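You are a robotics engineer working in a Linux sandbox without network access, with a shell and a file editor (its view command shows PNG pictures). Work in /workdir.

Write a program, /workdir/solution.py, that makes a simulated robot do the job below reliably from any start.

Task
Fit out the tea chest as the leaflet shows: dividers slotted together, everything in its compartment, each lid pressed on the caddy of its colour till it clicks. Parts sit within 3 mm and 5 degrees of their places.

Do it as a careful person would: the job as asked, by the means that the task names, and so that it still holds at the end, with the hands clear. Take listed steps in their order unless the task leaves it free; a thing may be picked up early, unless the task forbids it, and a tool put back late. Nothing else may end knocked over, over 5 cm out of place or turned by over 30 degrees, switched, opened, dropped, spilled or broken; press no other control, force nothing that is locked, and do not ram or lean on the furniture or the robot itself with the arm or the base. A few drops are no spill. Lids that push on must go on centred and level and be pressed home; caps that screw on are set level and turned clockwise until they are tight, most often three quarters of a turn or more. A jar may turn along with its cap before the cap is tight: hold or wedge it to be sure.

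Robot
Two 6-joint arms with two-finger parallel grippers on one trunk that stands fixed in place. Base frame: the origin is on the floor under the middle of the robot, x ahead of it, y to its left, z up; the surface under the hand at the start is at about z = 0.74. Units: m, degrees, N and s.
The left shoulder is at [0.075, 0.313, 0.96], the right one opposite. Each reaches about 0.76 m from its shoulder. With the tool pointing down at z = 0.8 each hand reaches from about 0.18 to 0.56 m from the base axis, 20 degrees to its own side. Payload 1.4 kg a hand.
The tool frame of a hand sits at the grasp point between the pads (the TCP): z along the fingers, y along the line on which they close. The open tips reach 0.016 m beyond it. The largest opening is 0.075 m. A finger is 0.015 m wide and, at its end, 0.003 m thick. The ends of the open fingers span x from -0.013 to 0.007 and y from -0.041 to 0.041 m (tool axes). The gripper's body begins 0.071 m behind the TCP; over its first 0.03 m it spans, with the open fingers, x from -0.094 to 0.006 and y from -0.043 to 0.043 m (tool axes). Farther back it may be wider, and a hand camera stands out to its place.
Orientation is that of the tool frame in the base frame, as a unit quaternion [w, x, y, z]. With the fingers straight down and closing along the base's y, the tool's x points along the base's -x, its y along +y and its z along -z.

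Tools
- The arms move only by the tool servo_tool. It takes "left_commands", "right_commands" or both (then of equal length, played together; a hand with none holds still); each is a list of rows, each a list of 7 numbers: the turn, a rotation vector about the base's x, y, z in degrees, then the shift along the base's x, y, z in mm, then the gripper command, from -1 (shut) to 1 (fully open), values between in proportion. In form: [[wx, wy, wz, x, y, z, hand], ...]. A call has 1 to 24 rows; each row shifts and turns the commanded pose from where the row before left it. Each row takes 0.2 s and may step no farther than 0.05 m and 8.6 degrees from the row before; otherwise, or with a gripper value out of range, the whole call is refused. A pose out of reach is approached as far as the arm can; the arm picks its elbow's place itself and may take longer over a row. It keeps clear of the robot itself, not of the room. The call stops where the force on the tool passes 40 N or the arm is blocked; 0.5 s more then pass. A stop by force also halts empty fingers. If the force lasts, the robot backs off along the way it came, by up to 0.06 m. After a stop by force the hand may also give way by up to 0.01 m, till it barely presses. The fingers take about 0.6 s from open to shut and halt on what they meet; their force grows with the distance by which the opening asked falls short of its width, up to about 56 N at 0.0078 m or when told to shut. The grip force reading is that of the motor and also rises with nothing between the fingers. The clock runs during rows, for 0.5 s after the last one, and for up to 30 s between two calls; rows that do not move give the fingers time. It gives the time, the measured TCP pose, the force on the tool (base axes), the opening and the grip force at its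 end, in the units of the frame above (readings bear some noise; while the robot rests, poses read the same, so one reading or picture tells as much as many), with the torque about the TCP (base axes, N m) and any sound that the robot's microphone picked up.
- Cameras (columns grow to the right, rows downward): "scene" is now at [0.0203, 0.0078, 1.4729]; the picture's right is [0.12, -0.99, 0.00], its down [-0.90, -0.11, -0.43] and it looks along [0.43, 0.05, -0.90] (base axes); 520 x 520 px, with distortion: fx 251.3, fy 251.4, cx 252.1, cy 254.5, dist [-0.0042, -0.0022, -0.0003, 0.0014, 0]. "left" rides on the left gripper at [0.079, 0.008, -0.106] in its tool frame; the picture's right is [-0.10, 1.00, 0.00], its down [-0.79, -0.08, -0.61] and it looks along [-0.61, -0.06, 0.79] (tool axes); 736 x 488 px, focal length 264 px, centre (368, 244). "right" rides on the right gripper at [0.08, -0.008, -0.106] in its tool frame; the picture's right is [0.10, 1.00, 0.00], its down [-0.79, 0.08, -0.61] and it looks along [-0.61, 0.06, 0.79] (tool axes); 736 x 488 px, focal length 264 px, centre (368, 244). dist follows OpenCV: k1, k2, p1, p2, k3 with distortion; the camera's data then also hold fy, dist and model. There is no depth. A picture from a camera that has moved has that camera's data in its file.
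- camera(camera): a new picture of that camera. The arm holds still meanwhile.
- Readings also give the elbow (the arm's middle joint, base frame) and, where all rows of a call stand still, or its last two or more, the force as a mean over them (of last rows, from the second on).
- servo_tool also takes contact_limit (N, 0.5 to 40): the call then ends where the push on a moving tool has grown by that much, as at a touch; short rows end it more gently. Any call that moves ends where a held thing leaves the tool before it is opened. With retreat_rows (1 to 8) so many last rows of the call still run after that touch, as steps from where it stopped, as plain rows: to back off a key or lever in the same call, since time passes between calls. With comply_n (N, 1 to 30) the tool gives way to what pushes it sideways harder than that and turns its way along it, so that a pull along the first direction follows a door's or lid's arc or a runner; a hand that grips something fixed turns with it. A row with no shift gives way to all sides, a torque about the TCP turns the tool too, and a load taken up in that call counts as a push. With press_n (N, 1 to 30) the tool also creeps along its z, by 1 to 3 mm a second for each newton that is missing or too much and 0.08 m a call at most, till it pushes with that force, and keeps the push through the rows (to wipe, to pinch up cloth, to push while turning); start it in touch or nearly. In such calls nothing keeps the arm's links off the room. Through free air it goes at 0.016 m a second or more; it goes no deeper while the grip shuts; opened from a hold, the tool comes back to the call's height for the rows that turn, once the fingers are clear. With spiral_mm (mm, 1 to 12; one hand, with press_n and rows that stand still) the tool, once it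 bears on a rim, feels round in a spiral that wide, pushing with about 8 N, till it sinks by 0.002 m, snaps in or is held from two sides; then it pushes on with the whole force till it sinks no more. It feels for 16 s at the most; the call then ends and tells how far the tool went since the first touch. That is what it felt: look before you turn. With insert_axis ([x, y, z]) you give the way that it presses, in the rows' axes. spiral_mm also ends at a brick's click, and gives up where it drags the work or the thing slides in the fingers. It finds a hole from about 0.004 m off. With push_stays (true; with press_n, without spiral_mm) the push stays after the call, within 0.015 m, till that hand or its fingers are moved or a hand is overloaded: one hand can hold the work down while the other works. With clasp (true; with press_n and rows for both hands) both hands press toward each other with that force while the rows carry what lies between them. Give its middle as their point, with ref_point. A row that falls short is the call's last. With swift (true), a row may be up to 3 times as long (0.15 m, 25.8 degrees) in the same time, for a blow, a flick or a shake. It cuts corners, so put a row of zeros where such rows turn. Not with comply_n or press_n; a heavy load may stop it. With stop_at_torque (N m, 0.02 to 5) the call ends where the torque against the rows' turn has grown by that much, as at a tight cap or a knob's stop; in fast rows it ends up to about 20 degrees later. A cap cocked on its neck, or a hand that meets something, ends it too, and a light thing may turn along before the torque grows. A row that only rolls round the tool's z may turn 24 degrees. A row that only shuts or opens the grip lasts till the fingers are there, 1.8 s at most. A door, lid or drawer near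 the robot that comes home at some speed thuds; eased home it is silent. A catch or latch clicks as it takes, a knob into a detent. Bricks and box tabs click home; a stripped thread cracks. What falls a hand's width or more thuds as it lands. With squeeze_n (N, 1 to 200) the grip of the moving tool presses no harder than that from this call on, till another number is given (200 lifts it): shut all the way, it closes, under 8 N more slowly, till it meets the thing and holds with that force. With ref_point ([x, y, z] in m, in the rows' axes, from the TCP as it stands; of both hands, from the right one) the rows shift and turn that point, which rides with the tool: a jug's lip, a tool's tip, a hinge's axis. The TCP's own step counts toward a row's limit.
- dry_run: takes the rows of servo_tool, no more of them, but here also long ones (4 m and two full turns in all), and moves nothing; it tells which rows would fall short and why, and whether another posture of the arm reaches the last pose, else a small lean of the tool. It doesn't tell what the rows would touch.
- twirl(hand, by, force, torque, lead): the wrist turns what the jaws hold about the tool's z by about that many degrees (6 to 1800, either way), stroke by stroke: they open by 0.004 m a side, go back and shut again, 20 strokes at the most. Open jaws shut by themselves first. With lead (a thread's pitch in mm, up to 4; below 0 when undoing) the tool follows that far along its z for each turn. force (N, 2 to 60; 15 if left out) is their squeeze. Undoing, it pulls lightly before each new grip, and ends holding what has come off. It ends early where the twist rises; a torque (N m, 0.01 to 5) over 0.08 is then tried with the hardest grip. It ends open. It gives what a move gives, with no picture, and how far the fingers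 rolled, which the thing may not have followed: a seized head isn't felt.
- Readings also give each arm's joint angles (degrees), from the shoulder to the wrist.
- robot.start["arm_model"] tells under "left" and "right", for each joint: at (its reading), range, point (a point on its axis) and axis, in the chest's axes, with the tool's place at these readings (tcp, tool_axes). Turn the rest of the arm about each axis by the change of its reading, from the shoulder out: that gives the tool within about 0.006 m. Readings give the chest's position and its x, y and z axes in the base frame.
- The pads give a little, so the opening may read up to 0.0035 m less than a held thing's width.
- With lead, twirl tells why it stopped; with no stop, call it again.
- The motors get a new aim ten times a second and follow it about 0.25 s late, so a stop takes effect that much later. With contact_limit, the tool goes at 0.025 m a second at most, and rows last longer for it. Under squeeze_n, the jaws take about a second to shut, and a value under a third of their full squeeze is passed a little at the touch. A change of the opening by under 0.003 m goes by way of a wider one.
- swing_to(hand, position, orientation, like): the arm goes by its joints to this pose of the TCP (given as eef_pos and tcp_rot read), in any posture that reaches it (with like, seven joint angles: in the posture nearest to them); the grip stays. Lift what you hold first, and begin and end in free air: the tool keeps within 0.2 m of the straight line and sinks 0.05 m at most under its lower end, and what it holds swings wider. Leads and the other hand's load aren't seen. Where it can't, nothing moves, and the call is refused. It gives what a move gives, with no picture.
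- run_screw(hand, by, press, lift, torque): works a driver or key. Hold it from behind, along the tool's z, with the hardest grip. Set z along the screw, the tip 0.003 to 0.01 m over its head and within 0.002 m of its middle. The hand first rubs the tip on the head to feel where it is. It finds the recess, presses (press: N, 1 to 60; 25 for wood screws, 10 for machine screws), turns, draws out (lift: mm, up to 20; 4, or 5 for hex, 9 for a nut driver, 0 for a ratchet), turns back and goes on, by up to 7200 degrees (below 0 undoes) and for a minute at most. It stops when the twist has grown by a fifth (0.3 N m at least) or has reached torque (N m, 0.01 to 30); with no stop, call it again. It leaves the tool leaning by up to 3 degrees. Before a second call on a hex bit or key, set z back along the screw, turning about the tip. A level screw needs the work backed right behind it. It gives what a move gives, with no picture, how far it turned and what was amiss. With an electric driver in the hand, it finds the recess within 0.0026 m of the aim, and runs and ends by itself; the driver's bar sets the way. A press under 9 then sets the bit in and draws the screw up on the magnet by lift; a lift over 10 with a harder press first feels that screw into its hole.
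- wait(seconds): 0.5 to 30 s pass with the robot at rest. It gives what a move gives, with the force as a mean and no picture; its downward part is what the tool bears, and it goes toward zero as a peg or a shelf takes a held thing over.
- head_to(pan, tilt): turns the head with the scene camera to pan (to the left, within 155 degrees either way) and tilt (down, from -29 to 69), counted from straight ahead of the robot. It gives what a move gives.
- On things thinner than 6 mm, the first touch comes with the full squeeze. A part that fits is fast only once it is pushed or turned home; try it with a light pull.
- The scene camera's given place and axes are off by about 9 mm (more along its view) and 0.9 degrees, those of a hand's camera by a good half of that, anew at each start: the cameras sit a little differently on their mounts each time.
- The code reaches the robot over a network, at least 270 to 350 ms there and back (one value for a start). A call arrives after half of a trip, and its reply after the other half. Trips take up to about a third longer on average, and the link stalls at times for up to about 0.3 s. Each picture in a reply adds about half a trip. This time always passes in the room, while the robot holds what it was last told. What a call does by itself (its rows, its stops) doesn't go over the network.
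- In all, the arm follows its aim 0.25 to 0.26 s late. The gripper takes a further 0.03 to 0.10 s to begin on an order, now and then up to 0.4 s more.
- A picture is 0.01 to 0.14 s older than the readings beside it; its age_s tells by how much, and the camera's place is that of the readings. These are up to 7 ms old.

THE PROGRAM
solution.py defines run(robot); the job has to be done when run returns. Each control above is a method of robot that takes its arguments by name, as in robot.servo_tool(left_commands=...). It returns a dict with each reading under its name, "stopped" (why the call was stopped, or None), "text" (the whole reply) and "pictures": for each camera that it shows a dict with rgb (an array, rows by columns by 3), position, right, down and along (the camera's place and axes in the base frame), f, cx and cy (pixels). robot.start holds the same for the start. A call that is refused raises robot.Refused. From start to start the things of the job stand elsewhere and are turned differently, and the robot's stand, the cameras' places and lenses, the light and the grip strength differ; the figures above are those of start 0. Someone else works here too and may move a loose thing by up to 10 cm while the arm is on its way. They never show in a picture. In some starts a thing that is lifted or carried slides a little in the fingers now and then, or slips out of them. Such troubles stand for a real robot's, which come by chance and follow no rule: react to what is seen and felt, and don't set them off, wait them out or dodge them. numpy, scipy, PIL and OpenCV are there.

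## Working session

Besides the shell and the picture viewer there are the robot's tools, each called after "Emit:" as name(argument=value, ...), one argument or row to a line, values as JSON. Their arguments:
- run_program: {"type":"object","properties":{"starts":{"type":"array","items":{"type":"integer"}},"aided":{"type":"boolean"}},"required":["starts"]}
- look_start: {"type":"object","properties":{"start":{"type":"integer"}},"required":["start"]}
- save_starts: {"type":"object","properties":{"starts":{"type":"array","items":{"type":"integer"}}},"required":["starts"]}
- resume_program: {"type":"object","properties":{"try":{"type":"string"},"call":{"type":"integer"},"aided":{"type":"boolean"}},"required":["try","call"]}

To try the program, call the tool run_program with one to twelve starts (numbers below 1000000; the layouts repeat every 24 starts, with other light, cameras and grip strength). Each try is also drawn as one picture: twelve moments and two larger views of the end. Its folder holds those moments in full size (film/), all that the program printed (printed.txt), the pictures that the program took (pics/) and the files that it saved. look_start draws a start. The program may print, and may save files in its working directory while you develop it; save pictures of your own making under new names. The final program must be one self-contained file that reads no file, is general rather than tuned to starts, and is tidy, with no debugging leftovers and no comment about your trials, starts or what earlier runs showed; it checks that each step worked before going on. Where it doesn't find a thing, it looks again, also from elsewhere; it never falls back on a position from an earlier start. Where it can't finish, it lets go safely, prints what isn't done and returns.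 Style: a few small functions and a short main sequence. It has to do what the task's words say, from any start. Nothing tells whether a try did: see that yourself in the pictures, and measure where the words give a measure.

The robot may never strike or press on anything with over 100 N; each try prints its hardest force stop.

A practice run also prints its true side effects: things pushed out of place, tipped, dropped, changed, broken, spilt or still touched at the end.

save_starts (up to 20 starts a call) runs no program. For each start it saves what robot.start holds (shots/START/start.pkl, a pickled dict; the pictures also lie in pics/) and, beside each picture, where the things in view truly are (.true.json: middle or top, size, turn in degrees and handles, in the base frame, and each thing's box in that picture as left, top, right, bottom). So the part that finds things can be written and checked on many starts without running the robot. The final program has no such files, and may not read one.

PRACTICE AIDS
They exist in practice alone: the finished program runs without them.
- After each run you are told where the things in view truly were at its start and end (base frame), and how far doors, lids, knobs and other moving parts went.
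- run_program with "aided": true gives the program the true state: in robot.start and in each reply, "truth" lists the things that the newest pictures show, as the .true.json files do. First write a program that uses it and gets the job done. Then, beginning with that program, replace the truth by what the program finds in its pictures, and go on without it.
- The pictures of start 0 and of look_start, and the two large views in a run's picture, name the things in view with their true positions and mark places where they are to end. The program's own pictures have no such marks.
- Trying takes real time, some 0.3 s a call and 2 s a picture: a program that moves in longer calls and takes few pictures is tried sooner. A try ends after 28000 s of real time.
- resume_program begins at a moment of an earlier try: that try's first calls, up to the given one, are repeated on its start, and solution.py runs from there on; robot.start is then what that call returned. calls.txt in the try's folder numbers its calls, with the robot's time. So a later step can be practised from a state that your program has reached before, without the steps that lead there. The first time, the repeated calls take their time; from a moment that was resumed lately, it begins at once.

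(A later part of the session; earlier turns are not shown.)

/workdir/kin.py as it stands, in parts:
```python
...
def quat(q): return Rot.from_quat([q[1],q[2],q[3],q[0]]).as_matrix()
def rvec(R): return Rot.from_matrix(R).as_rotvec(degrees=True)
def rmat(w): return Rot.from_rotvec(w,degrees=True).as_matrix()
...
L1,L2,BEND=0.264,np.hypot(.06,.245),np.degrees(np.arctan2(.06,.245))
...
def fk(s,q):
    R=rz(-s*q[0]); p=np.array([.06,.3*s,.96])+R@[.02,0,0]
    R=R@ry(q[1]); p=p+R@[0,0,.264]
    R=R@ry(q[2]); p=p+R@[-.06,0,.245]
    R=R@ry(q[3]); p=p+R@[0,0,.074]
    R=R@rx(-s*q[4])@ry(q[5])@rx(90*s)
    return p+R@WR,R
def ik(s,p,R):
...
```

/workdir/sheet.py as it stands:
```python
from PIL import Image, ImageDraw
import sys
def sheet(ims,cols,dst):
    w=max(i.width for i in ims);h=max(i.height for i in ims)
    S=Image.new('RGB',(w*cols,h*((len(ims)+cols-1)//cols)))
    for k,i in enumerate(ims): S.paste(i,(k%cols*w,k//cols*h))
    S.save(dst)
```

```bash
cd /workdir; cat > data.py <<'E'
import pickle,glob,cv2,numpy as np
def load(run):
    log=pickle.load(open(f'runs/{run}/log.pkl','rb'))
    files=[f for f in sorted(glob.glob(f'runs/{run}/pics/*.png')) if not f.split('/')[-1].startswith('000_')]
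    pics=[e for e in log if e[0]=='pic']
    assert len(files)==len(pics),(len(files),len(pics))
    out=[]
    for f,e in zip(files,pics):
        p=dict(e[3]); p.update(file=f,cam=e[1],tag=e[2],r=e[4],truth=e[5],cmd=e[6]); p['rgb']=cv2.imread(f)[:,:,::-1].copy(); out.append(p)
    return out
E
python3 -c "
from sheet import *; from data import *
ims=[]
for s in (0,2,5,20):
    P=load(f'005_start{s}'); ims.append(Image.fromarray(P[0]['rgb']).resize((780,780)))
sheet(ims,2,'v/a.png')
ims=[]
for s in (0,2,5,20):
    P=load(f'005_start{s}'); ims+= [Image.fromarray(P[i]['rgb']).resize((552,366)) for i in (2,6,20)]
sheet(ims,3,'v/b.png')
"
```

```text
(no output)
```

View /workdir/v/a.png

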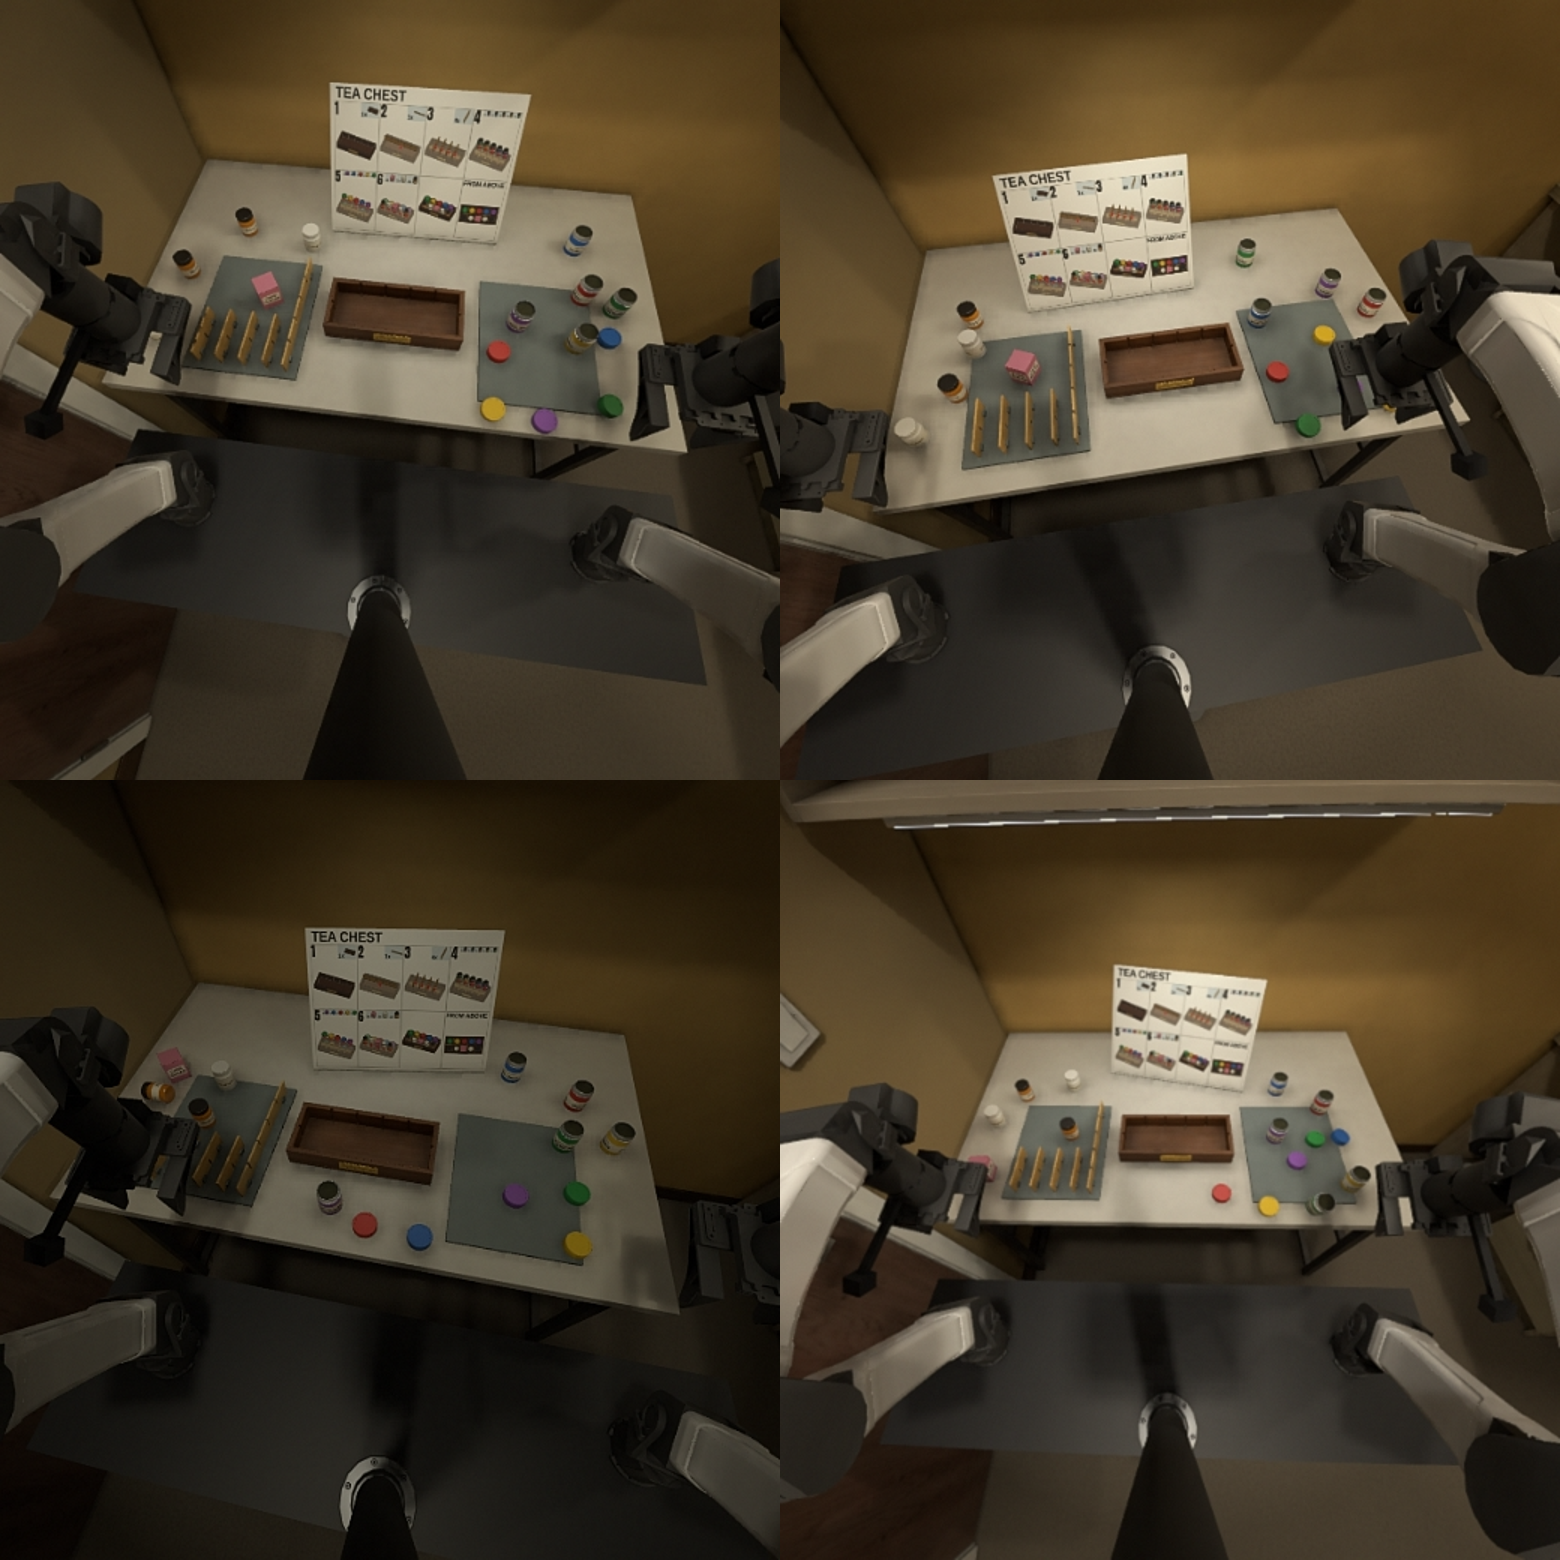

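View /workdir/v/b.png

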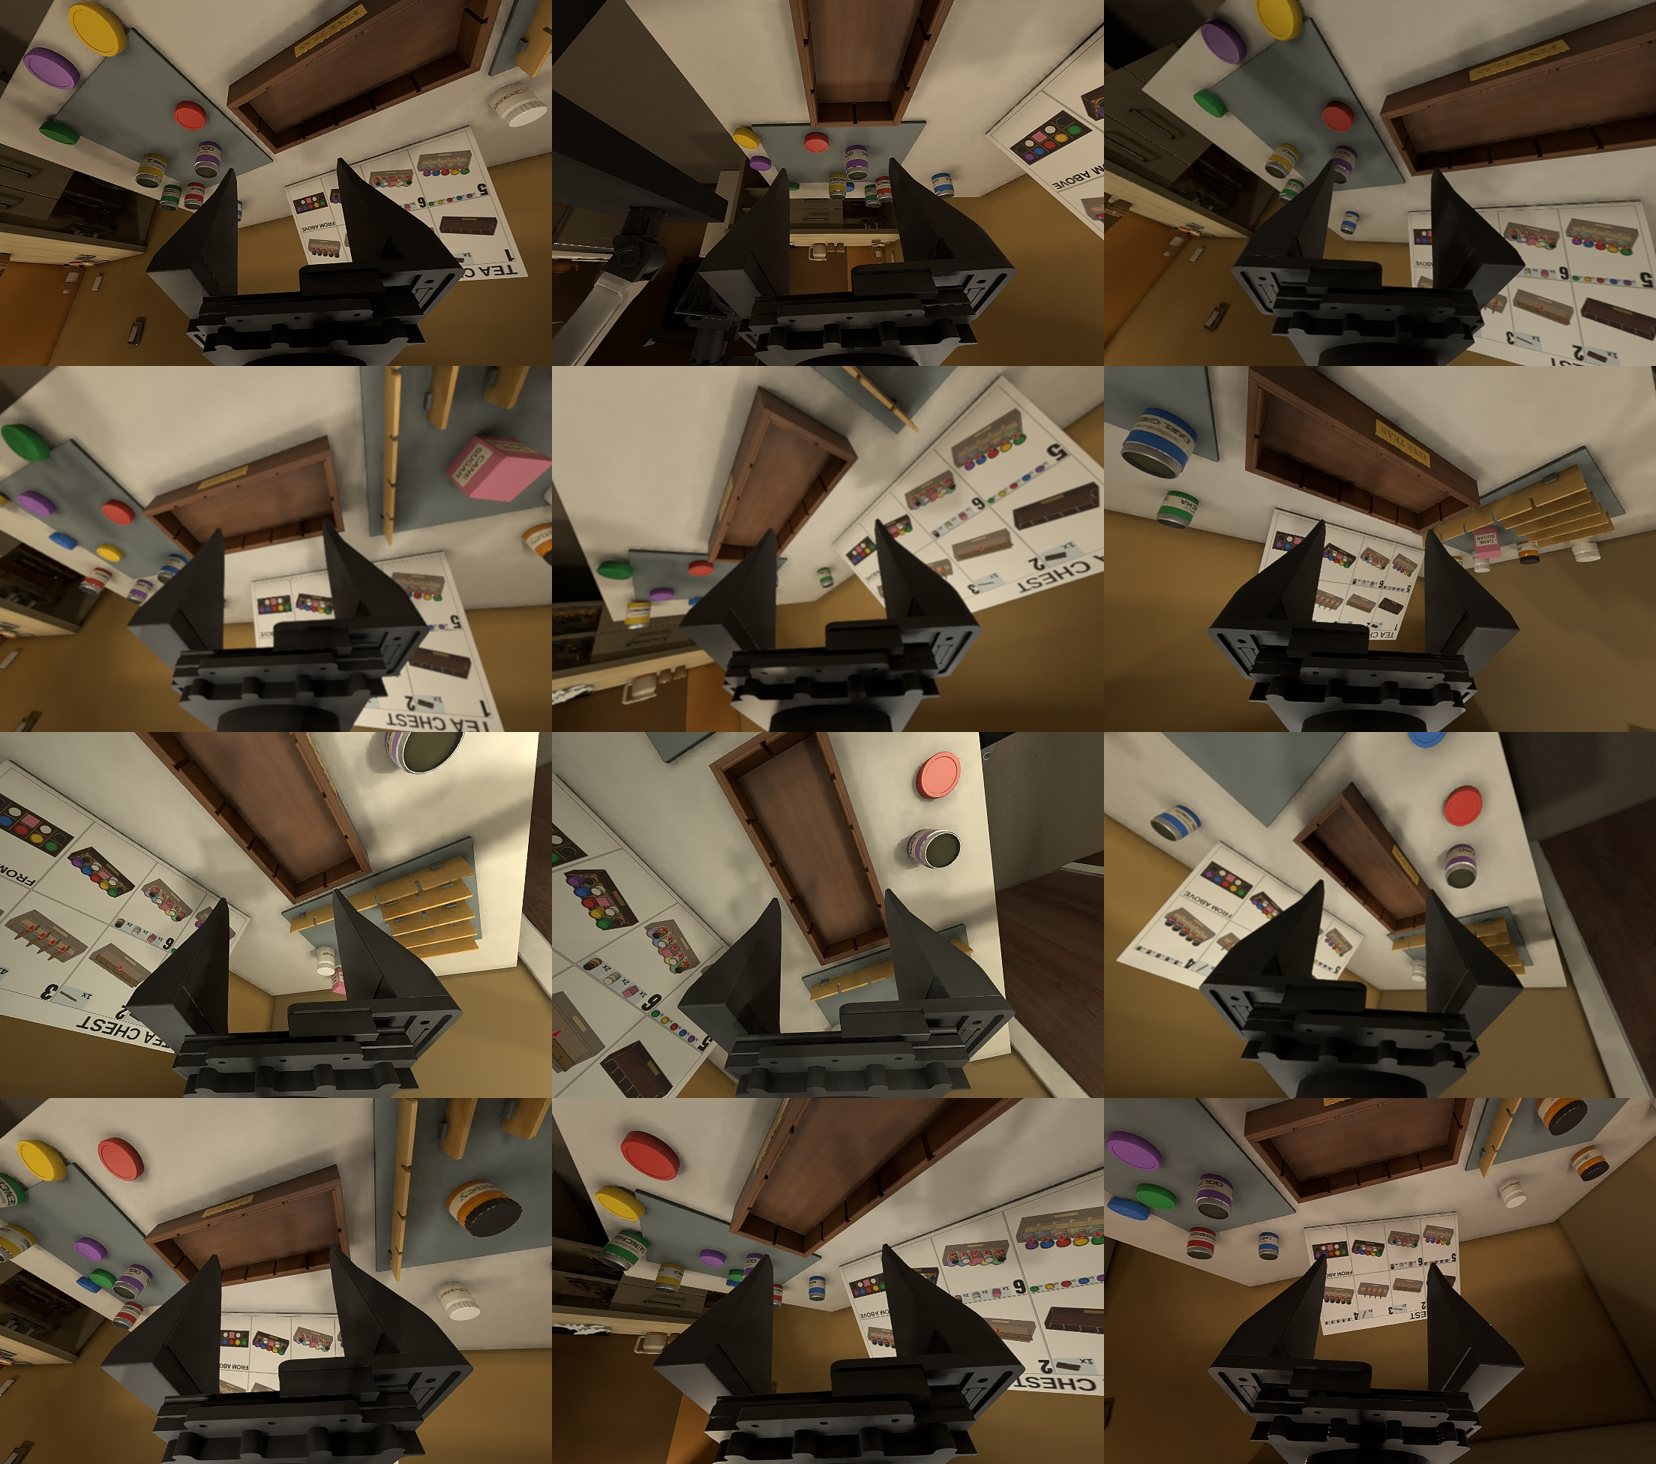

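```bash
cd /workdir; cat > fit0.py <<'E'
from kin import *; from data import *
from scipy.ndimage import map_coordinates, gaussian_filter1d
from scipy.optimize import least_squares
def camof(p): return np.array(p['position']),Rot.from_matrix(np.c_[p['right'],p['down'],p['along']]).as_matrix()
def proj(X,c,R,f=263.5):
    x=(X-c)@R; return x[...,:2]/x[...,2:]*f+[367.5,243.5]
def box_sil(lo,hi,c,step=.004):
    P=[];T=[];N=[]
    for ax in range(3):
        a,b=[k for k in range(3) if k!=ax]
        for sa in(0,1):
            for sb in (0,1):
                va=c[a]>hi[a] if sa else c[a]<lo[a]; vb=c[b]>hi[b] if sb else c[b]<lo[b]
                if va==vb: continue
                n=max(3,int((hi[ax]-lo[ax])/step))
                for t in np.linspace(.04,.96,n):
                    u=np.zeros(3);u[ax]=t;u[a]=sa;u[b]=sb; P.append(u)
                    d=np.zeros(3);d[ax]=1;T.append(d); o=np.zeros(3);o[a]=2*sa-1;o[b]=2*sb-1;N.append(o)
    return np.array(P),np.array(T),np.array(N)
def normals(X,T,N,c,R):
    u=proj(X,c,R); t=proj(X+T*1e-4,c,R)-u; t/=np.linalg.norm(t,axis=1)[:,None]; n=np.c_[t[:,1],-t[:,0]]
    o=proj(X+N*1e-4,c,R)-u; n*=np.sign((n*o).sum(1))[:,None]; return u,n
def prof(img,u,n,s):
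    q=u[:,None]+n[:,None]*s[None,:,None]
    return cv2.remap(img,q[...,0].astype('f4'),q[...,1].astype('f4'),cv2.INTER_LINEAR,borderMode=cv2.BORDER_CONSTANT,borderValue=(np.nan,)*4)
def handmask(P):
    m=np.max([cv2.GaussianBlur(p['rgb'].astype('f4'),(0,0),1)[...,0]/np.percentile(p['rgb'][...,0],90) for p in P],0)
    sat=np.max([(cv2.GaussianBlur(p['rgb'].astype('f4'),(0,0),1.5)+8)@[1,0,0]/((cv2.GaussianBlur(p['rgb'].astype('f4'),(0,0),1.5)+8)@[0,0,1]) for p in P],0)
    k=((m<.6)&(sat<1.7)).astype('u1'); k[:190]=0; k[400:]=1
    k=cv2.morphologyEx(k,cv2.MORPH_CLOSE,np.ones((9,9)))
    return cv2.dilate(k,np.ones((9,9)))>0
def fitbox(p,lo,hi,hm,c=None,R=None,ranges=(45,30,20,10,5,3,2)):
    c0,R0=camof(p)
    if c is None: c,R=c0,R0
    im=p['rgb'].astype('f4'); b=cv2.GaussianBlur(im,(0,0),1.2)+4
    rg=np.log(b[...,0]/b[...,1]); gb=np.log(b[...,1]/b[...,2])
    lum=im.mean(2); bright=lum>np.percentile(lum,80); rg-=np.median(rg[bright]); gb-=np.median(gb[bright])
    brown=(np.clip((rg-.1)/.1,0,1)*(gb<rg*1.0+.05)*(gb>-.05)).astype('f4'); brown[hm]=np.nan; lum[hm]=np.nan
    for rng in ranges:
        U,T,N=box_sil(lo,hi,c); X=lo+U*(hi-lo); u,n=normals(X,T,N,c,R)
        if rng>4:
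            s=np.arange(-rng-8,rng+8.1,1.); pr=prof(brown,u,n,s); k=np.r_[-np.ones(8),0,np.ones(8)]/8
            g=np.array([np.convolve(x,k,'valid') for x in pr]); s=s[8:-8]; thr=.5
        else:
            s=np.arange(-rng-2,rng+2.1,.25); t=np.c_[-n[:,1],n[:,0]]; pr=sum(prof(lum,u+t*k,n,s) for k in(-1,0,1))/3
            g=gaussian_filter1d(pr,2.5,axis=1,order=1)[:,8:-8]*4; s=s[8:-8]; thr=5
        g=np.nan_to_num(g); i=g.argmax(1); ok=(g.max(1)>thr)&(i>0)&(i<len(s)-1); i=np.clip(i,1,len(s)-2); r=np.arange(len(i))
        d=s[i]+(s[1]-s[0])*.5*(g[r,i-1]-g[r,i+1])/np.minimum(g[r,i-1]-2*g[r,i]+g[r,i+1],-1e-6)*(rng<4)
        m=(u+n*d[:,None])[ok]; X=X[ok]; n=n[ok]; U=U[ok]
        def res(x): return np.r_[((proj(X,c+x[:3]/1000,rmat(x[3:])@R)-m)*n).sum(1)/max(rng/8,.3),(c*1000+x[:3]-c0*1000)/20,rvec(rmat(x[3:])@R@R0.T)/4]
        o=least_squares(res,np.zeros(6),loss='cauchy'); c=c+o.x[:3]/1000; R=rmat(o.x[3:])@R
    e=o.fun[:-6]*.3
    return c,R,U,m,n,e,np.linalg.inv(o.jac.T@o.jac)
if __name__=='__main__':
    out={}
    for s in (0,2,5,20):
        P=load(f'005_start{s}'); ld=[t for t in P[0]['truth'] if t['name']=='long divider'][0]['centre']
        cc=np.array([ld[0]+.022,ld[1]-.246,.74]); lo=cc-[.066,.15,0]; hi=cc+[.066,.15,.044]
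        for h in('left','right'):
            Q=[p for p in P if p['cam']==h]; hm=handmask(Q)
            for k,p in enumerate(Q[:14]):
                c,R,U,m,n,e,C=fitbox(p,lo,hi,hm); c0,R0=camof(p)
                out[s,h,k]=(cc,c,R,U,m,n,e,p['r'],c0,R0)
                if k<5: print(s,h,k,np.round((c-c0)*1000,1),np.round(rvec(R@R0.T),1),np.round(rvec(R0.T@R),1),len(e),(abs(e)<.7).sum(),'%.2f'%np.median(abs(e)))
    pickle.dump(out,open('fit0.pkl','wb'))
E
time python3 fit0.py
```

```text
0 left 0 [-16.8 -42.4  10.4] [ 0.8 -0.7 -3.4] [-0.4 -2.7  2.3] 136 132 0.04
0 left 1 [ 79.  -22.3  63.7] [ 2.1 16.5 -2.9] [15.5 -5.4 -3.9] 147 136 0.04
0 left 2 [-10.5 -39.4  -3.1] [ 1.6 -1.1 -3.3] [-1.  -1.   3.5] 203 197 0.13
0 left 3 [-16.7 -32.5  10.2] [ 2.4 -2.4 -2.6] [ 1.4 -0.5  4. ] 149 138 0.07
0 left 4 [-15.1 -35.7 -10.1] [ 1.9 -2.8 -2.9] [-2.1 -0.4  3.9] 200 185 0.05
0 right 0 [ -1.7 -45.9   8.1] [-1.   5.5 -0.8] [ 5.5 -0.6  1.3] 199 194 0.07
0 right 1 [  4.5   3.8 -44.1] [2.1 0.5 2.1] [-2.4  1.8  0.3] 74 70 0.05
0 right 2 [ -1.5 -49.6  -1.1] [ 1.1  6.1 -0.6] [2.9 1.3 5.4] 226 216 0.17
0 right 3 [ -3.  -50.    2.8] [-2.6  4.  -0.7] [ 4.  -0.3  2.7] 146 145 0.06
0 right 4 [ -1.6 -42.7   4.7] [-2.5  4.  -1.1] [ 2.7 -2.8 -3. ] 173 172 0.05
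2 left 0 [  2.1 -50.5  93.6] [13.7 -0.1 -3.1] [12.7 -0.9  6. ] 126 113 0.08
2 left 1 [-69.8 -14.9 -50.5] [  2.8 -17.4  -3.2] [-15.    1.    9.8] 98 90 0.06
2 left 2 [-41.5   2.8 -74.7] [  0.3 -19.8  -5.1] [-18.1  -6.3   7.1] 119 112 0.04
2 left 3 [ 3.3 12.3 -1.9] [-5.9  0.3 -3.4] [-5.3 -4.3  0. ] 53 48 0.07
2 left 4 [-31.3 -26.8  81. ] [ 8.4 -3.9 -1.5] [6.3 1.4 6.9] 50 44 0.09
2 right 0 [ 37.  -70.7   2.1] [ 6.5  9.  -1.4] [-2.6  5.1  9.6] 164 127 0.13
2 right 1 [  28.8 -186.6   21.1] [19.1 11.6 -3. ] [-6.1 10.8 18.9] 70 36 0.63
2 right 2 [  1.4 -24.6  22.5] [ 0.   4.1 -2.4] [ 4.2 -0.7  2.2] 161 156 0.08
2 right 3 [-88.  -42.3  77.7] [-3.2 -3.3 -4.6] [ 0.8 -5.9 -2.6] 111 110 0.03
2 right 4 [ -77.9 -201.9    5.9] [17.8  1.2 -1.7] [-9.4  2.9 15. ] 37 17 0.75
5 left 0 [-13.9 -20.5  -0.3] [2.3 3.6 4.9] [ 1.8  2.  -6. ] 117 117 0.06
5 left 1 [ 31.5 -35.4  10.9] [-0.9  7.4  3.9] [4.9 6.8 0.6] 125 104 0.06
5 left 2 [-22.2  72.5  11.6] [-9.2 -1.7 -4.8] [ 4.1 -8.6 -4.5] 96 87 0.09
5 left 3 [ -7.6 -23.   -0.5] [1.9 0.9 4.8] [ 1.8  1.  -4.8] 113 110 0.13
5 left 4 [ -6.5 -39.5  -3.7] [0.9 2.3 4.7] [ 2.4  3.9 -2.6] 214 213 0.06
5 right 0 [  10.6 -107.7  -12.1] [ 6.7  5.6 -1.5] [-5.5  3.1  6.2] 93 90 0.16
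5 right 1 [  1.3 -24.9   4.9] [-2.5  0.3 -3.4] [ 1.1 -4.   0.4] 172 167 0.05
5 right 2 [-11.  -72.1   8.5] [ 3.7  2.  -2.3] [-3.5 -0.2  3.3] 106 94 0.21
5 right 3 [ -5.3 -61.   45.5] [ 0.7  2.8 -3.5] [ 0.9 -2.6  3.6] 87 86 0.09
5 right 4 [-8.9 33.5  6. ] [-2.  -0.  -3.2] [ 2.2 -3.   0.7] 126 126 0.02
20 left 0 [  2.1 -33.1  62.3] [ 5.4 -0.1 -2. ] [ 4.9 -1.   2.8] 86 80 0.08
20 left 1 [-91.4 -23.3 -86.7] [  1.1 -26.   -2.8] [-23.7   1.2  11.1] 126 119 0.06
20 left 2 [  9.6 -28.8  -3.5] [ 2.8  0.6 -2. ] [ 1.4 -0.3  3.2] 220 201 0.10
20 left 3 [-75.6  14.4  53.4] [  6.2 -11.2   1.1] [ 4.1  5.3 10.9] 68 43 0.50
20 left 4 [ -0.8 -44.9   4.5] [ 2.7 -1.2 -1.1] [ 2.7 -0.4  1.6] 132 121 0.06
20 right 0 [-91.4 -21.8  20.6] [  1.1 -13.9  -2.4] [-11.3  -7.4  -4.4] 113 112 0.02
20 right 1 [-19.  -27.6  33.8] [ 4.3 -0.7 -0.8] [-3.9  0.3  2.2] 119 109 0.03
20 right 2 [-21.5 -25.9  -2.5] [ 3.5 -6.5 -1.2] [-3.9  3.8  5.2] 217 216 0.06
20 right 3 [-21.  -29.7  13.8] [ 3.  -5.9 -1. ] [2.5 3.5 5.2] 115 114 0.08
20 right 4 [-22.1 -21.5  -2.1] [ 4.7 -6.1 -0.8] [-5.4  1.8  5.3] 158 155 0.06
real	0m41.207s
user	0m40.138s
sys	0m1.088s
```

```bash
cd /workdir; cat > fit1.py <<'E'
from fit0 import *
import sys
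from scipy.sparse import lil_matrix
CAM={1:(np.array([.079,.008,-.106])),-1:np.array([.08,-.008,-.106])}
def mount(p,h):
    c0,R0=camof(p); r=p['r']; Rt=quat(r[h+'_tcp_rot']); return Rt.T@(c0-r[h+'_eef_pos']),Rt.T@R0
if __name__=='__main__':
    out={}
    for s in (0,2,5,20):
        P=load(f'005_start{s}'); ld=[t for t in P[0]['truth'] if t['name']=='long divider'][0]['centre']
        cc=np.array([ld[0]+.022,ld[1]-.21,.74]); lo=cc-[.066,.15,0]; hi=cc+[.066,.15,.044]
        for h in('left','right'):
            Q=[p for p in P if p['cam']==h]; hm=handmask(Q); sd=1 if h=='left' else -1
            M=[mount(p,h) for p in Q]; mp=np.mean([m[0] for m in M],0); mR=Rot.from_matrix([m[1] for m in M]).mean().as_matrix()
            print(mp,rvec(mR),np.std([m[0] for m in M],0))
            for k,p in enumerate(Q[:14]):
                c,R,U,m,n,e,C=fitbox(p,lo,hi,hm); c0,R0=camof(p)
                q=ik(sd,c0-R0@mR.T@mp,R0@mR.T)[0]; qt=ik(sd,c-R@mR.T@mp,R@mR.T)[0]
                out[s,h,k]=(cc,c,R,U,m,n,e,p['r'],c0,R0,mp,mR,q)
                sg=np.sqrt(np.linalg.eigvalsh(C[:3,:3])[-1])
                if sg<3 and s in(0,5): print(s,h,k,np.round(q),np.round((c-c0)*1000,1),np.round(rvec(R@R0.T),1),np.round(qt-q,1),len(e),'%.2f %.1f'%(np.median(abs(e)),sg))
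    pickle.dump(out,open('fit0.pkl','wb'))
E
time python3 fit1.py
```

```text
[ 0.079   0.008  -0.1056] [-28.4411 -31.3402  91.7431] [0.0004 0.0004 0.0005]
0 left 1 [41. 38. 60. 60. 94. 18.] [-10.4  -1.3  -3.2] [ 2.5 -1.9 -2.6] [ 2.2 -1.6  3.1 -1.4  2.7 -1.5] 186 0.06 0.8
0 left 2 [33. 47. 53. 76. 91. 37.] [-10.5  -3.4  -3.1] [ 1.6 -1.1 -3.3] [ 2.  -1.1  2.2 -1.1  1.8 -1.4] 203 0.13 1.1
0 left 3 [ 16.  31.  89.  46.  78. -49.] [-16.7   3.5  10.2] [ 2.4 -2.4 -2.6] [ 1.3 -5.7  7.1 -2.5  2.6 -2.1] 149 0.07 0.7
0 left 4 [31. 34. 71. 64. 93. 18.] [-15.1   0.3 -10.1] [ 1.9 -2.8 -2.9] [ 2.4 -3.8  7.3 -5.   2.9 -1.1] 200 0.05 1.1
0 left 5 [ 30.  59.  29.  78.  63. -50.] [-8.1  2.8  2.4] [ 1.4 -3.3 -2.6] [ 1.1 -8.9 16.5 -8.7  2.4 -2.5] 105 0.06 0.9
0 left 6 [21. 31. 76. 62. 82. 10.] [-10.2  -2.9   0.4] [ 2.1 -1.4 -3.2] [ 2.2 -2.1  2.7 -1.   2.2 -1.4] 208 0.07 1.0
0 left 7 [22. 25. 95. 34. 85. 23.] [-8.  -0.3 -0.7] [ 2.5 -1.4 -2.5] [ 1.7 -1.4  1.6 -0.4  2.2 -2. ] 232 0.11 0.6
0 left 8 [18. 39. 50. 73. 81. -4.] [-37.4 -24.   16.5] [ 6.2 -3.8 -0.3] [ 6.3 -8.5  9.8 -2.9  8.7  3.5] 155 0.07 1.1
0 left 9 [ 32.  41.  57.  81.  76. -54.] [-18.5  -7.9  10.6] [ 3.1 -3.5 -1.8] [ 3.3 -5.1  7.3 -3.7  4.6  1.4] 143 0.11 1.5
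0 left 10 [ 14.  24.  91.  56.  56. -56.] [-29.6   0.6  19.3] [ 3.2 -3.9 -0.9] [ 2.5 -9.3  8.8 -2.9  4.3  0.9] 143 0.06 0.9
0 left 11 [ 25.  31.  80.  53.  58. -48.] [-8.8 22.8  5.8] [ 0.6 -3.1 -3. ] [-1.5 -6.   7.5 -1.2  0.5 -5.7] 117 0.05 2.3
0 left 12 [ 25.  30.  84.  36.  76. -15.] [-39.9 -29.5   9.5] [ 7.1 -5.3  2.4] [ 8.1 -5.5  6.9 -3.2 12.9  4.7] 133 0.05 1.8
0 left 13 [ 11.  25.  86.  52.  58. -42.] [-19.2   4.5  13.3] [ 2.6 -3.2 -2. ] [ 1.2 -6.7  6.4 -1.3  2.8 -2.1] 143 0.06 1.1
[ 0.0805 -0.0079 -0.106 ] [-30.6046 -27.6317  81.0836] [0.0006 0.0009 0.0005]
0 right 0 [20. 29. 83. 46. 87.  8.] [-1.7 -9.9  8.1] [-1.   5.5 -0.8] [-1.5  2.6 -4.1  7.1 -1.1 -0.4] 199 0.07 1.2
0 right 1 [ 17.   5. 103.  45.  70. -54.] [ 34.2 -38.6  -7.2] [ 3.4 10.1  2.8] [ -9.1  12.2 -15.3  16.6  -9.2 -10.4] 183 0.08 1.8
0 right 2 [  8.  43.  51.  68.  66. -31.] [ -1.5 -13.6  -1.1] [ 1.1  6.1 -0.6] [-2.1  6.  -9.2  9.7 -2.2 -1.1] 226 0.17 0.9
0 right 3 [ 33.  38.  67.  59.  70. -17.] [ 22.5 -31.   20.5] [-2.5 10.1 -0.6] [ -5.4  11.4 -21.3  21.5  -3.8  -4.6] 163 0.08 1.4
0 right 4 [ 37.  41.  60.  77. 111.  67.] [-1.6 -6.7  4.7] [-2.5  4.  -1.1] [-0.8  2.3 -3.7  6.3 -0.4  0.3] 173 0.05 1.5
0 right 5 [ 49.  45.  46.  73. 114.  31.] [ -1.8 -14.3   3.2] [-3.4  3.3 -0.8] [-1.2  0.5 -0.1  4.2 -0.3 -0.4] 225 0.07 1.0
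0 right 6 [  8.  46.  49.  71.  74. -14.] [  4.8 -13.3   1.4] [ 1.4  6.7 -0.1] [ -2.1   9.7 -15.9  13.1  -2.5  -1.6] 213 0.15 1.0
0 right 7 [30. 37. 74. 61. 96.  6.] [ -1.9 -10.1   8.1] [-2.   4.2 -0.9] [-1.3  1.3 -2.   5.3 -0.4 -0.4] 180 0.06 1.4
0 right 8 [ 39.  24.  95.  32. 105.  41.] [ -2.6 -12.4  -2.1] [-2.7  4.4 -0.6] [-1.4  1.4 -1.   4.5 -0.9 -0.4] 223 0.09 0.6
0 right 9 [ 41.  47.  55.  65.  99. -56.] [  4.  -13.6   1.9] [-2.7  3.  -0.9] [-1.6  1.6 -2.6  4.9 -0.  -0.8] 178 0.11 1.5
0 right 10 [ 14.  33.  67.  67.  69. -49.] [  5.5 -16.5   0.5] [ 0.4  6.3 -0.3] [-2.7  6.3 -9.8 10.4 -2.2 -2.2] 223 0.13 0.8
0 right 11 [28. 17. 90. 57. 91. -6.] [ -1.5 -12.3   8.2] [-1.7  4.7 -0.9] [-2.   1.6 -2.2  5.6 -0.9 -0.9] 189 0.03 1.6
0 right 12 [ 34.  35.  71.  49.  80. -10.] [ 20.2 -30.2  16.9] [-2.3  9.6 -0.6] [ -5.3   9.1 -16.9  18.   -4.3  -3.4] 183 0.05 1.3
0 right 13 [35. 36. 66. 69. 95. 72.] [-3.5 -5.8  0.4] [-2.7  3.9 -1.1] [-0.4  1.1 -1.4  5.1  0.1  0.6] 229 0.08 0.7
[ 0.0794  0.008  -0.1057] [-28.4848 -31.3924  91.7326] [0.0006 0.0004 0.0004]
[ 0.08   -0.008  -0.1061] [-30.6095 -27.7401  81.0129] [0.0005 0.0006 0.0003]
[ 0.0796  0.0084 -0.1059] [-28.3944 -31.2849  91.822 ] [0.001  0.0006 0.0005]
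5 left 0 [ 25.  46.  46.  81.  71. -68.] [-13.9  15.4  -0.3] [2.4 3.6 4.9] [-1.2 -0.3  1.3  2.   1.   3.8] 117 0.06 1.0
5 left 1 [16. 30. 76. 59. 97. 68.] [34.8 -4.9 11. ] [-0.2  8.   4.4] [ -1.3  13.5 -22.9  17.4  -1.6   3.4] 122 0.06 2.5
5 left 3 [ 40.  57.  44.  81.  99. -58.] [-8.   1.8 -0.9] [1.8 0.8 4.7] [-0.1  2.8 -4.3  3.9  0.5  4.7] 105 0.13 1.5
5 left 4 [31. 23. 84. 52. 90.  7.] [-6.5 -3.5 -3.7] [0.9 2.3 4.7] [-0.3  0.7  0.6  1.2  1.2  4.2] 214 0.07 0.6
5 left 5 [10. 47. 53. 79. 76. 77.] [13.7  1.5 -4. ] [1.7 3.7 4.7] [-0.7  2.8 -4.2  4.3  1.   4.1] 116 0.06 2.2
5 left 6 [21. 35. 75. 68. 90. 26.] [ 0.5 -6.8 -3. ] [2.  1.6 5.3] [-0.3  1.1 -0.4  1.6  1.5  4.9] 193 0.14 1.0
5 left 7 [ 14.  51.  43.  64.  63. -27.] [-17.2 106.3 -10. ] [-11.4   4.2   5.7] [-15.7  -5.4  11.1   0.9 -14.5  -6.6] 78 0.07 2.2
5 left 9 [  2.  28.  94.  48.  75. -63.] [-32.   11.6  68.6] [3.4 2.2 5.6] [-1.3 -6.6 -4.8 12.9  4.   3.7] 87 0.07 2.5
5 left 10 [ 26.  35.  61.  68.  85. -10.] [-70.  -68.7 -35.2] [ 8.  -9.3 12.5] [ 12.5  -7.8  19.5 -13.6  18.9  20.3] 144 0.06 2.2
5 left 11 [19. 24. 87. 59. 91.  6.] [ -9.9  -5.5 -10.3] [1.  0.4 4.9] [ 0.  -1.   4.  -2.2  1.6  4.7] 192 0.07 1.3
5 left 12 [ 19.  43.  57.  72.  61. -63.] [-29.1 -33.1  -4.7] [2.  0.7 4.6] [ 5.1 -3.4  7.7 -7.9  3.2 10.6] 68 0.05 2.3
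[ 0.0817 -0.0086 -0.1046] [-30.6574 -27.6657  81.2161] [0.0006 0.0004 0.0004]
5 right 0 [ 34.  40.  67.  64.  73. -35.] [ 28.7 -36.9   0.7] [5.3 8.2 0.8] [ -7.5   6.6 -12.3  13.   -9.5  -7.9] 137 0.37 1.4
5 right 1 [39. 47. 53. 72. 99. 30.] [ 6.3 10.9 11.9] [-2.5  1.7 -3.3] [ -0.    7.8 -16.   11.7   1.2   3.2] 165 0.05 1.0
5 right 3 [ 20.  49.  47.  57.  70. -12.] [ -3.5 -17.3  52.8] [-1.   3.  -3.4] [ -2.3  11.4 -33.6  24.9   0.5   1.1] 90 0.13 2.7
5 right 6 [32. 40. 65. 52. 91. 19.] [ 5.4  6.5 12.6] [-1.   3.4 -3. ] [ -0.5   4.9 -10.3   8.8   0.    2.7] 179 0.08 1.6
5 right 9 [20. 56. 31. 76. 77. -3.] [ -0.6 -19.4  56.8] [-0.9  3.1 -3.1] [ -2.7   3.4 -17.   16.7   0.    0.4] 114 0.15 2.2
5 right 10 [40. 55. 41. 76. 98. 15.] [-2.7 13.1  5.3] [-2.7  0.2 -3.2] [  0.9   7.3 -14.6   9.8   2.3   3.9] 168 0.06 1.9
[ 0.08    0.0078 -0.1063] [-28.5022 -31.3345  91.7968] [0.0005 0.0006 0.0003]
[ 0.0792 -0.0078 -0.1058] [-30.6518 -27.6693  81.0509] [0.0006 0.0005 0.0003]
real	0m42.346s
user	0m41.435s
sys	0m1.084s
```

```bash
cd /workdir; cat > fit2.py <<'E'
from fit0 import *
from scipy.sparse import lil_matrix
D=pickle.load(open('fit0.pkl','rb'))
S=(0,2,5,20); H=('left','right')
PP={s:load(f'005_start{s}') for s in S}
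PIC={(s,h,k):p for s in S for h in H for k,p in enumerate([p for p in PP[s] if p['cam']==h][:14])}
HM={(s,h):handmask([p for p in PP[s] if p['cam']==h]) for s in S for h in H}
def sag(q):
    a=np.radians([q[1],q[1]+q[2]-BEND,q[1]+q[2]+q[3]]); r=np.sin(a)
    return np.array([r[0]*.264+r[1]*.17+r[2]*.06,r[1]*.17+r[2]*.06,r[2]*.06])
def camera(key,arm,dq,G):
    s,h,k=key; sd=1 if h=='left' else -1; mp,mR,q=D[key][10:13]
    qq=q+arm[:6]+dq; qq[1:4]+=G[3:6]*sag(q)
    p,R=fk(sd,qq); return p+R@(mp+arm[6:9]/1000),R@rmat(arm[9:12])@mR
def box(key,ch,G):
    cc=D[key][0]+[ch[0]/1000,ch[1]/1000,0]; d=np.array([.132,.3,.044])+G[:3]/1000
    return cc-d*[.5,.5,0],cc+d*[.5,.5,1]
keys=list(D); arms=[(s,h) for s in S for h in H]
def unpack(x): return x[:7],x[7:15].reshape(4,2),x[15:111].reshape(8,12),x[111:].reshape(-1,6)
x=np.zeros(111+6*len(keys)); M={k:D[k][3:6] for k in keys}
for it,(sq,sc) in enumerate([(.03,3),(.05,1),(.15,.3),(.3,.3)]):
    def res(x):
        G,C,A,Q=unpack(x); r=[]
        for i,key in enumerate(keys):
            c,R=camera(key,A[arms.index(key[:2])],Q[i],G); lo,hi=box(key,C[S.index(key[0])],G); U,m,n=M[key]
            e=((proj(lo+U*(hi-lo),c,R,263.5+G[6])-m)*n).sum(1)/sc; r.append(np.sign(e)*np.sqrt(np.log1p(e*e))*.6); r.append(Q[i]/sq)
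        r.append((A/([3]*6+[4]*3+[.4]*3)).ravel()); r.append(G/[10,10,10,10,10,30,3]); return np.concatenate(r)
    r0=res(x); J=lil_matrix((len(r0),len(x)),dtype=int); o=0
    for i,key in enumerate(keys):
        n=len(M[key][0])+6; a=arms.index(key[:2]); ci=S.index(key[0])
        for sl in (slice(0,7),slice(7+2*ci,9+2*ci),slice(15+12*a,27+12*a),slice(111+6*i,117+6*i)): J[o:o+n,sl]=1
        o+=n
    for j in range(96): J[o+j,15+j]=1
    for j in range(7): J[o+96+j,j]=1
    from scipy.optimize._numdiff import approx_derivative,group_columns
    from scipy.sparse.linalg import spsolve
    import scipy.sparse as sp
    J=J.tocsr(); gr=group_columns(J); lam=1e-3
    for _ in range(25):
        r=res(x); Jm=approx_derivative(res,x,method='2-point',abs_step=1e-4,sparsity=(J,gr)); Hs=(Jm.T@Jm).tocsc()
        while True:
            dx=spsolve(Hs+lam*sp.diags(Hs.diagonal()).tocsc(),-Jm.T@r)
            if (res(x+dx)**2).sum()<=(r**2).sum() or lam>100: break
            lam*=5
        x=x+dx; lam/=10
    G,C,A,Q=unpack(x); print(it,(res(x)**2).sum(),'G',G,'\nC',C.ravel()); print(np.round(A,1)); print(Q.std(0))
    if it<3:
      for i,key in enumerate(keys):
        c,R=camera(key,A[arms.index(key[:2])],Q[i],G); lo,hi=box(key,C[S.index(key[0])],G)
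        p=dict(PIC[key]); p.update(position=c,right=R[:,0],down=R[:,1],along=R[:,2])
        M[key]=fitbox(p,lo,hi,HM[key[:2]],ranges=(12,5,3,2) if it==0 else (5,3,2))[2:5]
pickle.dump((x,M,keys,[camera(key,A[arms.index(key[:2])],Q[i],G) for i,key in enumerate(keys)],[box(key,C[S.index(key[0])],G) for key in keys]),open('fit2.pkl','wb'))
E
time python3 fit2.py
```

```text
0 8306.613045747807 G [-2.8487 -1.0236  0.9269  2.2379 -0.9952  3.427  -0.3949] 
C [  2.0256   2.0723  -6.9749  -4.7644 -11.5072  -0.0802   8.537    7.8432]
[[ -0.2  -0.7   0.4  -0.    0.6  -3.3   1.2  -8.7  -3.5  -0.5   0.4   0.2]
 [-34.8 -25.8 -43.9 -65.5  50.3  -8.5  -4.   12.7   3.6   2.4   0.6  -0.4]
 [  0.6  -1.6   2.    1.    1.5  -3.5  -1.2   3.8  -1.7   0.3  -0.2  -0. ]
 [ -0.3  -0.1   0.2   1.5  -0.2   2.2   1.5   2.6  -5.3   0.1  -0.5  -0. ]
 [ -0.1   0.1   0.3   3.    1.    5.1  -2.7  -1.5  -0.7   0.1   0.1  -0.1]
 [  0.7  -0.7   0.6   2.    1.2   3.6  -3.    3.3  -4.1   0.2  -0.4  -0. ]
 [ -1.2   0.3  -0.9   1.4   0.9  -3.4 -13.1   2.    4.7   0.5   0.4  -0. ]
 [  1.8  -2.1   3.   -6.6  -1.1   2.6   6.   -5.   -7.4  -0.   -1.8   0.1]]
[0.0109 0.011  0.0133 0.0108 0.0069 0.0025]
1 3146.349984227723 G [-1.8696  0.322   1.2377  2.1152 -3.066   7.699  -0.3992] 
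C [ 3.9379  0.5318 -5.665  -2.5004 -9.1733 -2.6549 16.1956  7.4597]
[[ -0.   -0.9   0.8  -0.4   0.8  -3.2   1.5  -7.9  -2.2  -0.4   0.6   0.2]
 [-35.5 -22.5 -45.7 -64.2  50.5  -7.5  -5.5  11.3   2.8   2.6   0.3  -0.4]
 [  0.4  -0.7   1.    1.9   1.8  -3.6   0.7   2.5  -2.8   0.1  -0.7   0. ]
 [ -0.2  -0.7   1.2   0.9  -0.2   2.2   1.1   3.2  -4.9   0.2  -0.3  -0. ]
 [ -0.1  -0.5   0.9   2.5   0.8   4.8  -0.8  -2.2   1.8   0.   -0.1  -0. ]
 [  0.5  -1.    1.6   1.6   1.4   3.5  -5.1   3.5  -5.9   0.5  -0.1  -0. ]
 [ -1.6   1.4  -2.5   1.9   1.   -4.1 -14.    1.4   5.8   0.6   0.6   0. ]
 [  1.3  -2.1   3.3  -7.2  -1.1   2.3   3.   -2.7  -6.1   0.3  -1.2   0.1]]
[0.0526 0.037  0.0459 0.042  0.0357 0.0155]
2 3730.8182827467062 G [ -2.1481  -1.1977   1.4168   1.4314 -22.3916  19.9779  -0.3178] 
C [ 5.7428  0.7651 -2.816  -1.9032 -6.4637 -2.3475 18.2124  6.5539]
[[  0.1  -0.8   4.5  -1.    1.1  -3.1   1.4  -7.5  -0.8  -0.4   0.6   0.3]
 [-36.1 -22.7 -41.5 -64.2  51.   -7.2  -3.5  12.2   0.3   2.4   0.2  -0.4]
 [  0.7   0.    4.    1.8   2.3  -3.4   1.4   3.3  -1.8   0.2  -0.7   0.1]
 [ -0.2  -0.7   4.6   0.6  -0.2   2.2   0.6   3.3  -1.9   0.2  -0.2  -0. ]
 [ -0.2   0.    3.7   2.6   0.9   4.7   0.2  -2.5   4.1  -0.   -0.2   0. ]
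 [  0.7  -0.7   5.2   1.1   1.8   3.6  -5.7   3.8  -5.1   0.5  -0.    0. ]
 [ -1.6   2.9  -1.1   3.    0.9  -4.1 -14.    1.4   6.9   0.5   0.4   0.1]
 [  1.3  -4.3  10.   -9.1  -0.6   2.4   1.1  -0.    0.5   0.5  -0.7   0.1]]
[0.1022 0.1196 0.0985 0.104  0.1037 0.0733]
3 3419.4756013000915 G [ -2.3877  -1.8556   1.3985  -0.214  -35.177   17.3672  -0.2286] 
C [ 4.8345  0.2817 -3.6252 -1.8087 -5.9255 -0.3113 15.206   7.0458]
[[  0.2  -0.7   7.7  -1.4   1.3  -3.    0.5  -8.6  -1.7  -0.3   0.5   0.3]
 [-35.5 -22.1 -40.6 -63.2  50.7  -7.1  -2.9  11.    3.4   2.3   0.2  -0.4]
 [  0.8   0.5   6.5   1.8   2.4  -3.3   1.8   3.2  -1.8   0.2  -0.8   0.1]
 [ -0.1  -0.4   7.3   0.3  -0.1   2.2   0.6   3.5  -2.1   0.2  -0.2  -0. ]
 [ -0.5   0.6   6.1   2.5   0.9   4.5   0.4  -2.5   3.9   0.1  -0.2   0. ]
 [  0.8  -0.    7.2   1.3   2.1   3.8  -6.5   5.3  -4.4   0.3  -0.   -0. ]
 [ -1.5   3.2   1.9   2.9   0.8  -4.  -12.8   1.7   6.1   0.4   0.3   0.1]
 [  1.6  -4.6  13.8  -9.9  -0.4   2.6   1.2   0.2   0.6   0.4  -0.7   0.1]]
[0.1508 0.2622 0.1708 0.2219 0.1537 0.1242]
real	2m15.599s
user	2m14.445s
sys	0m1.268s
```

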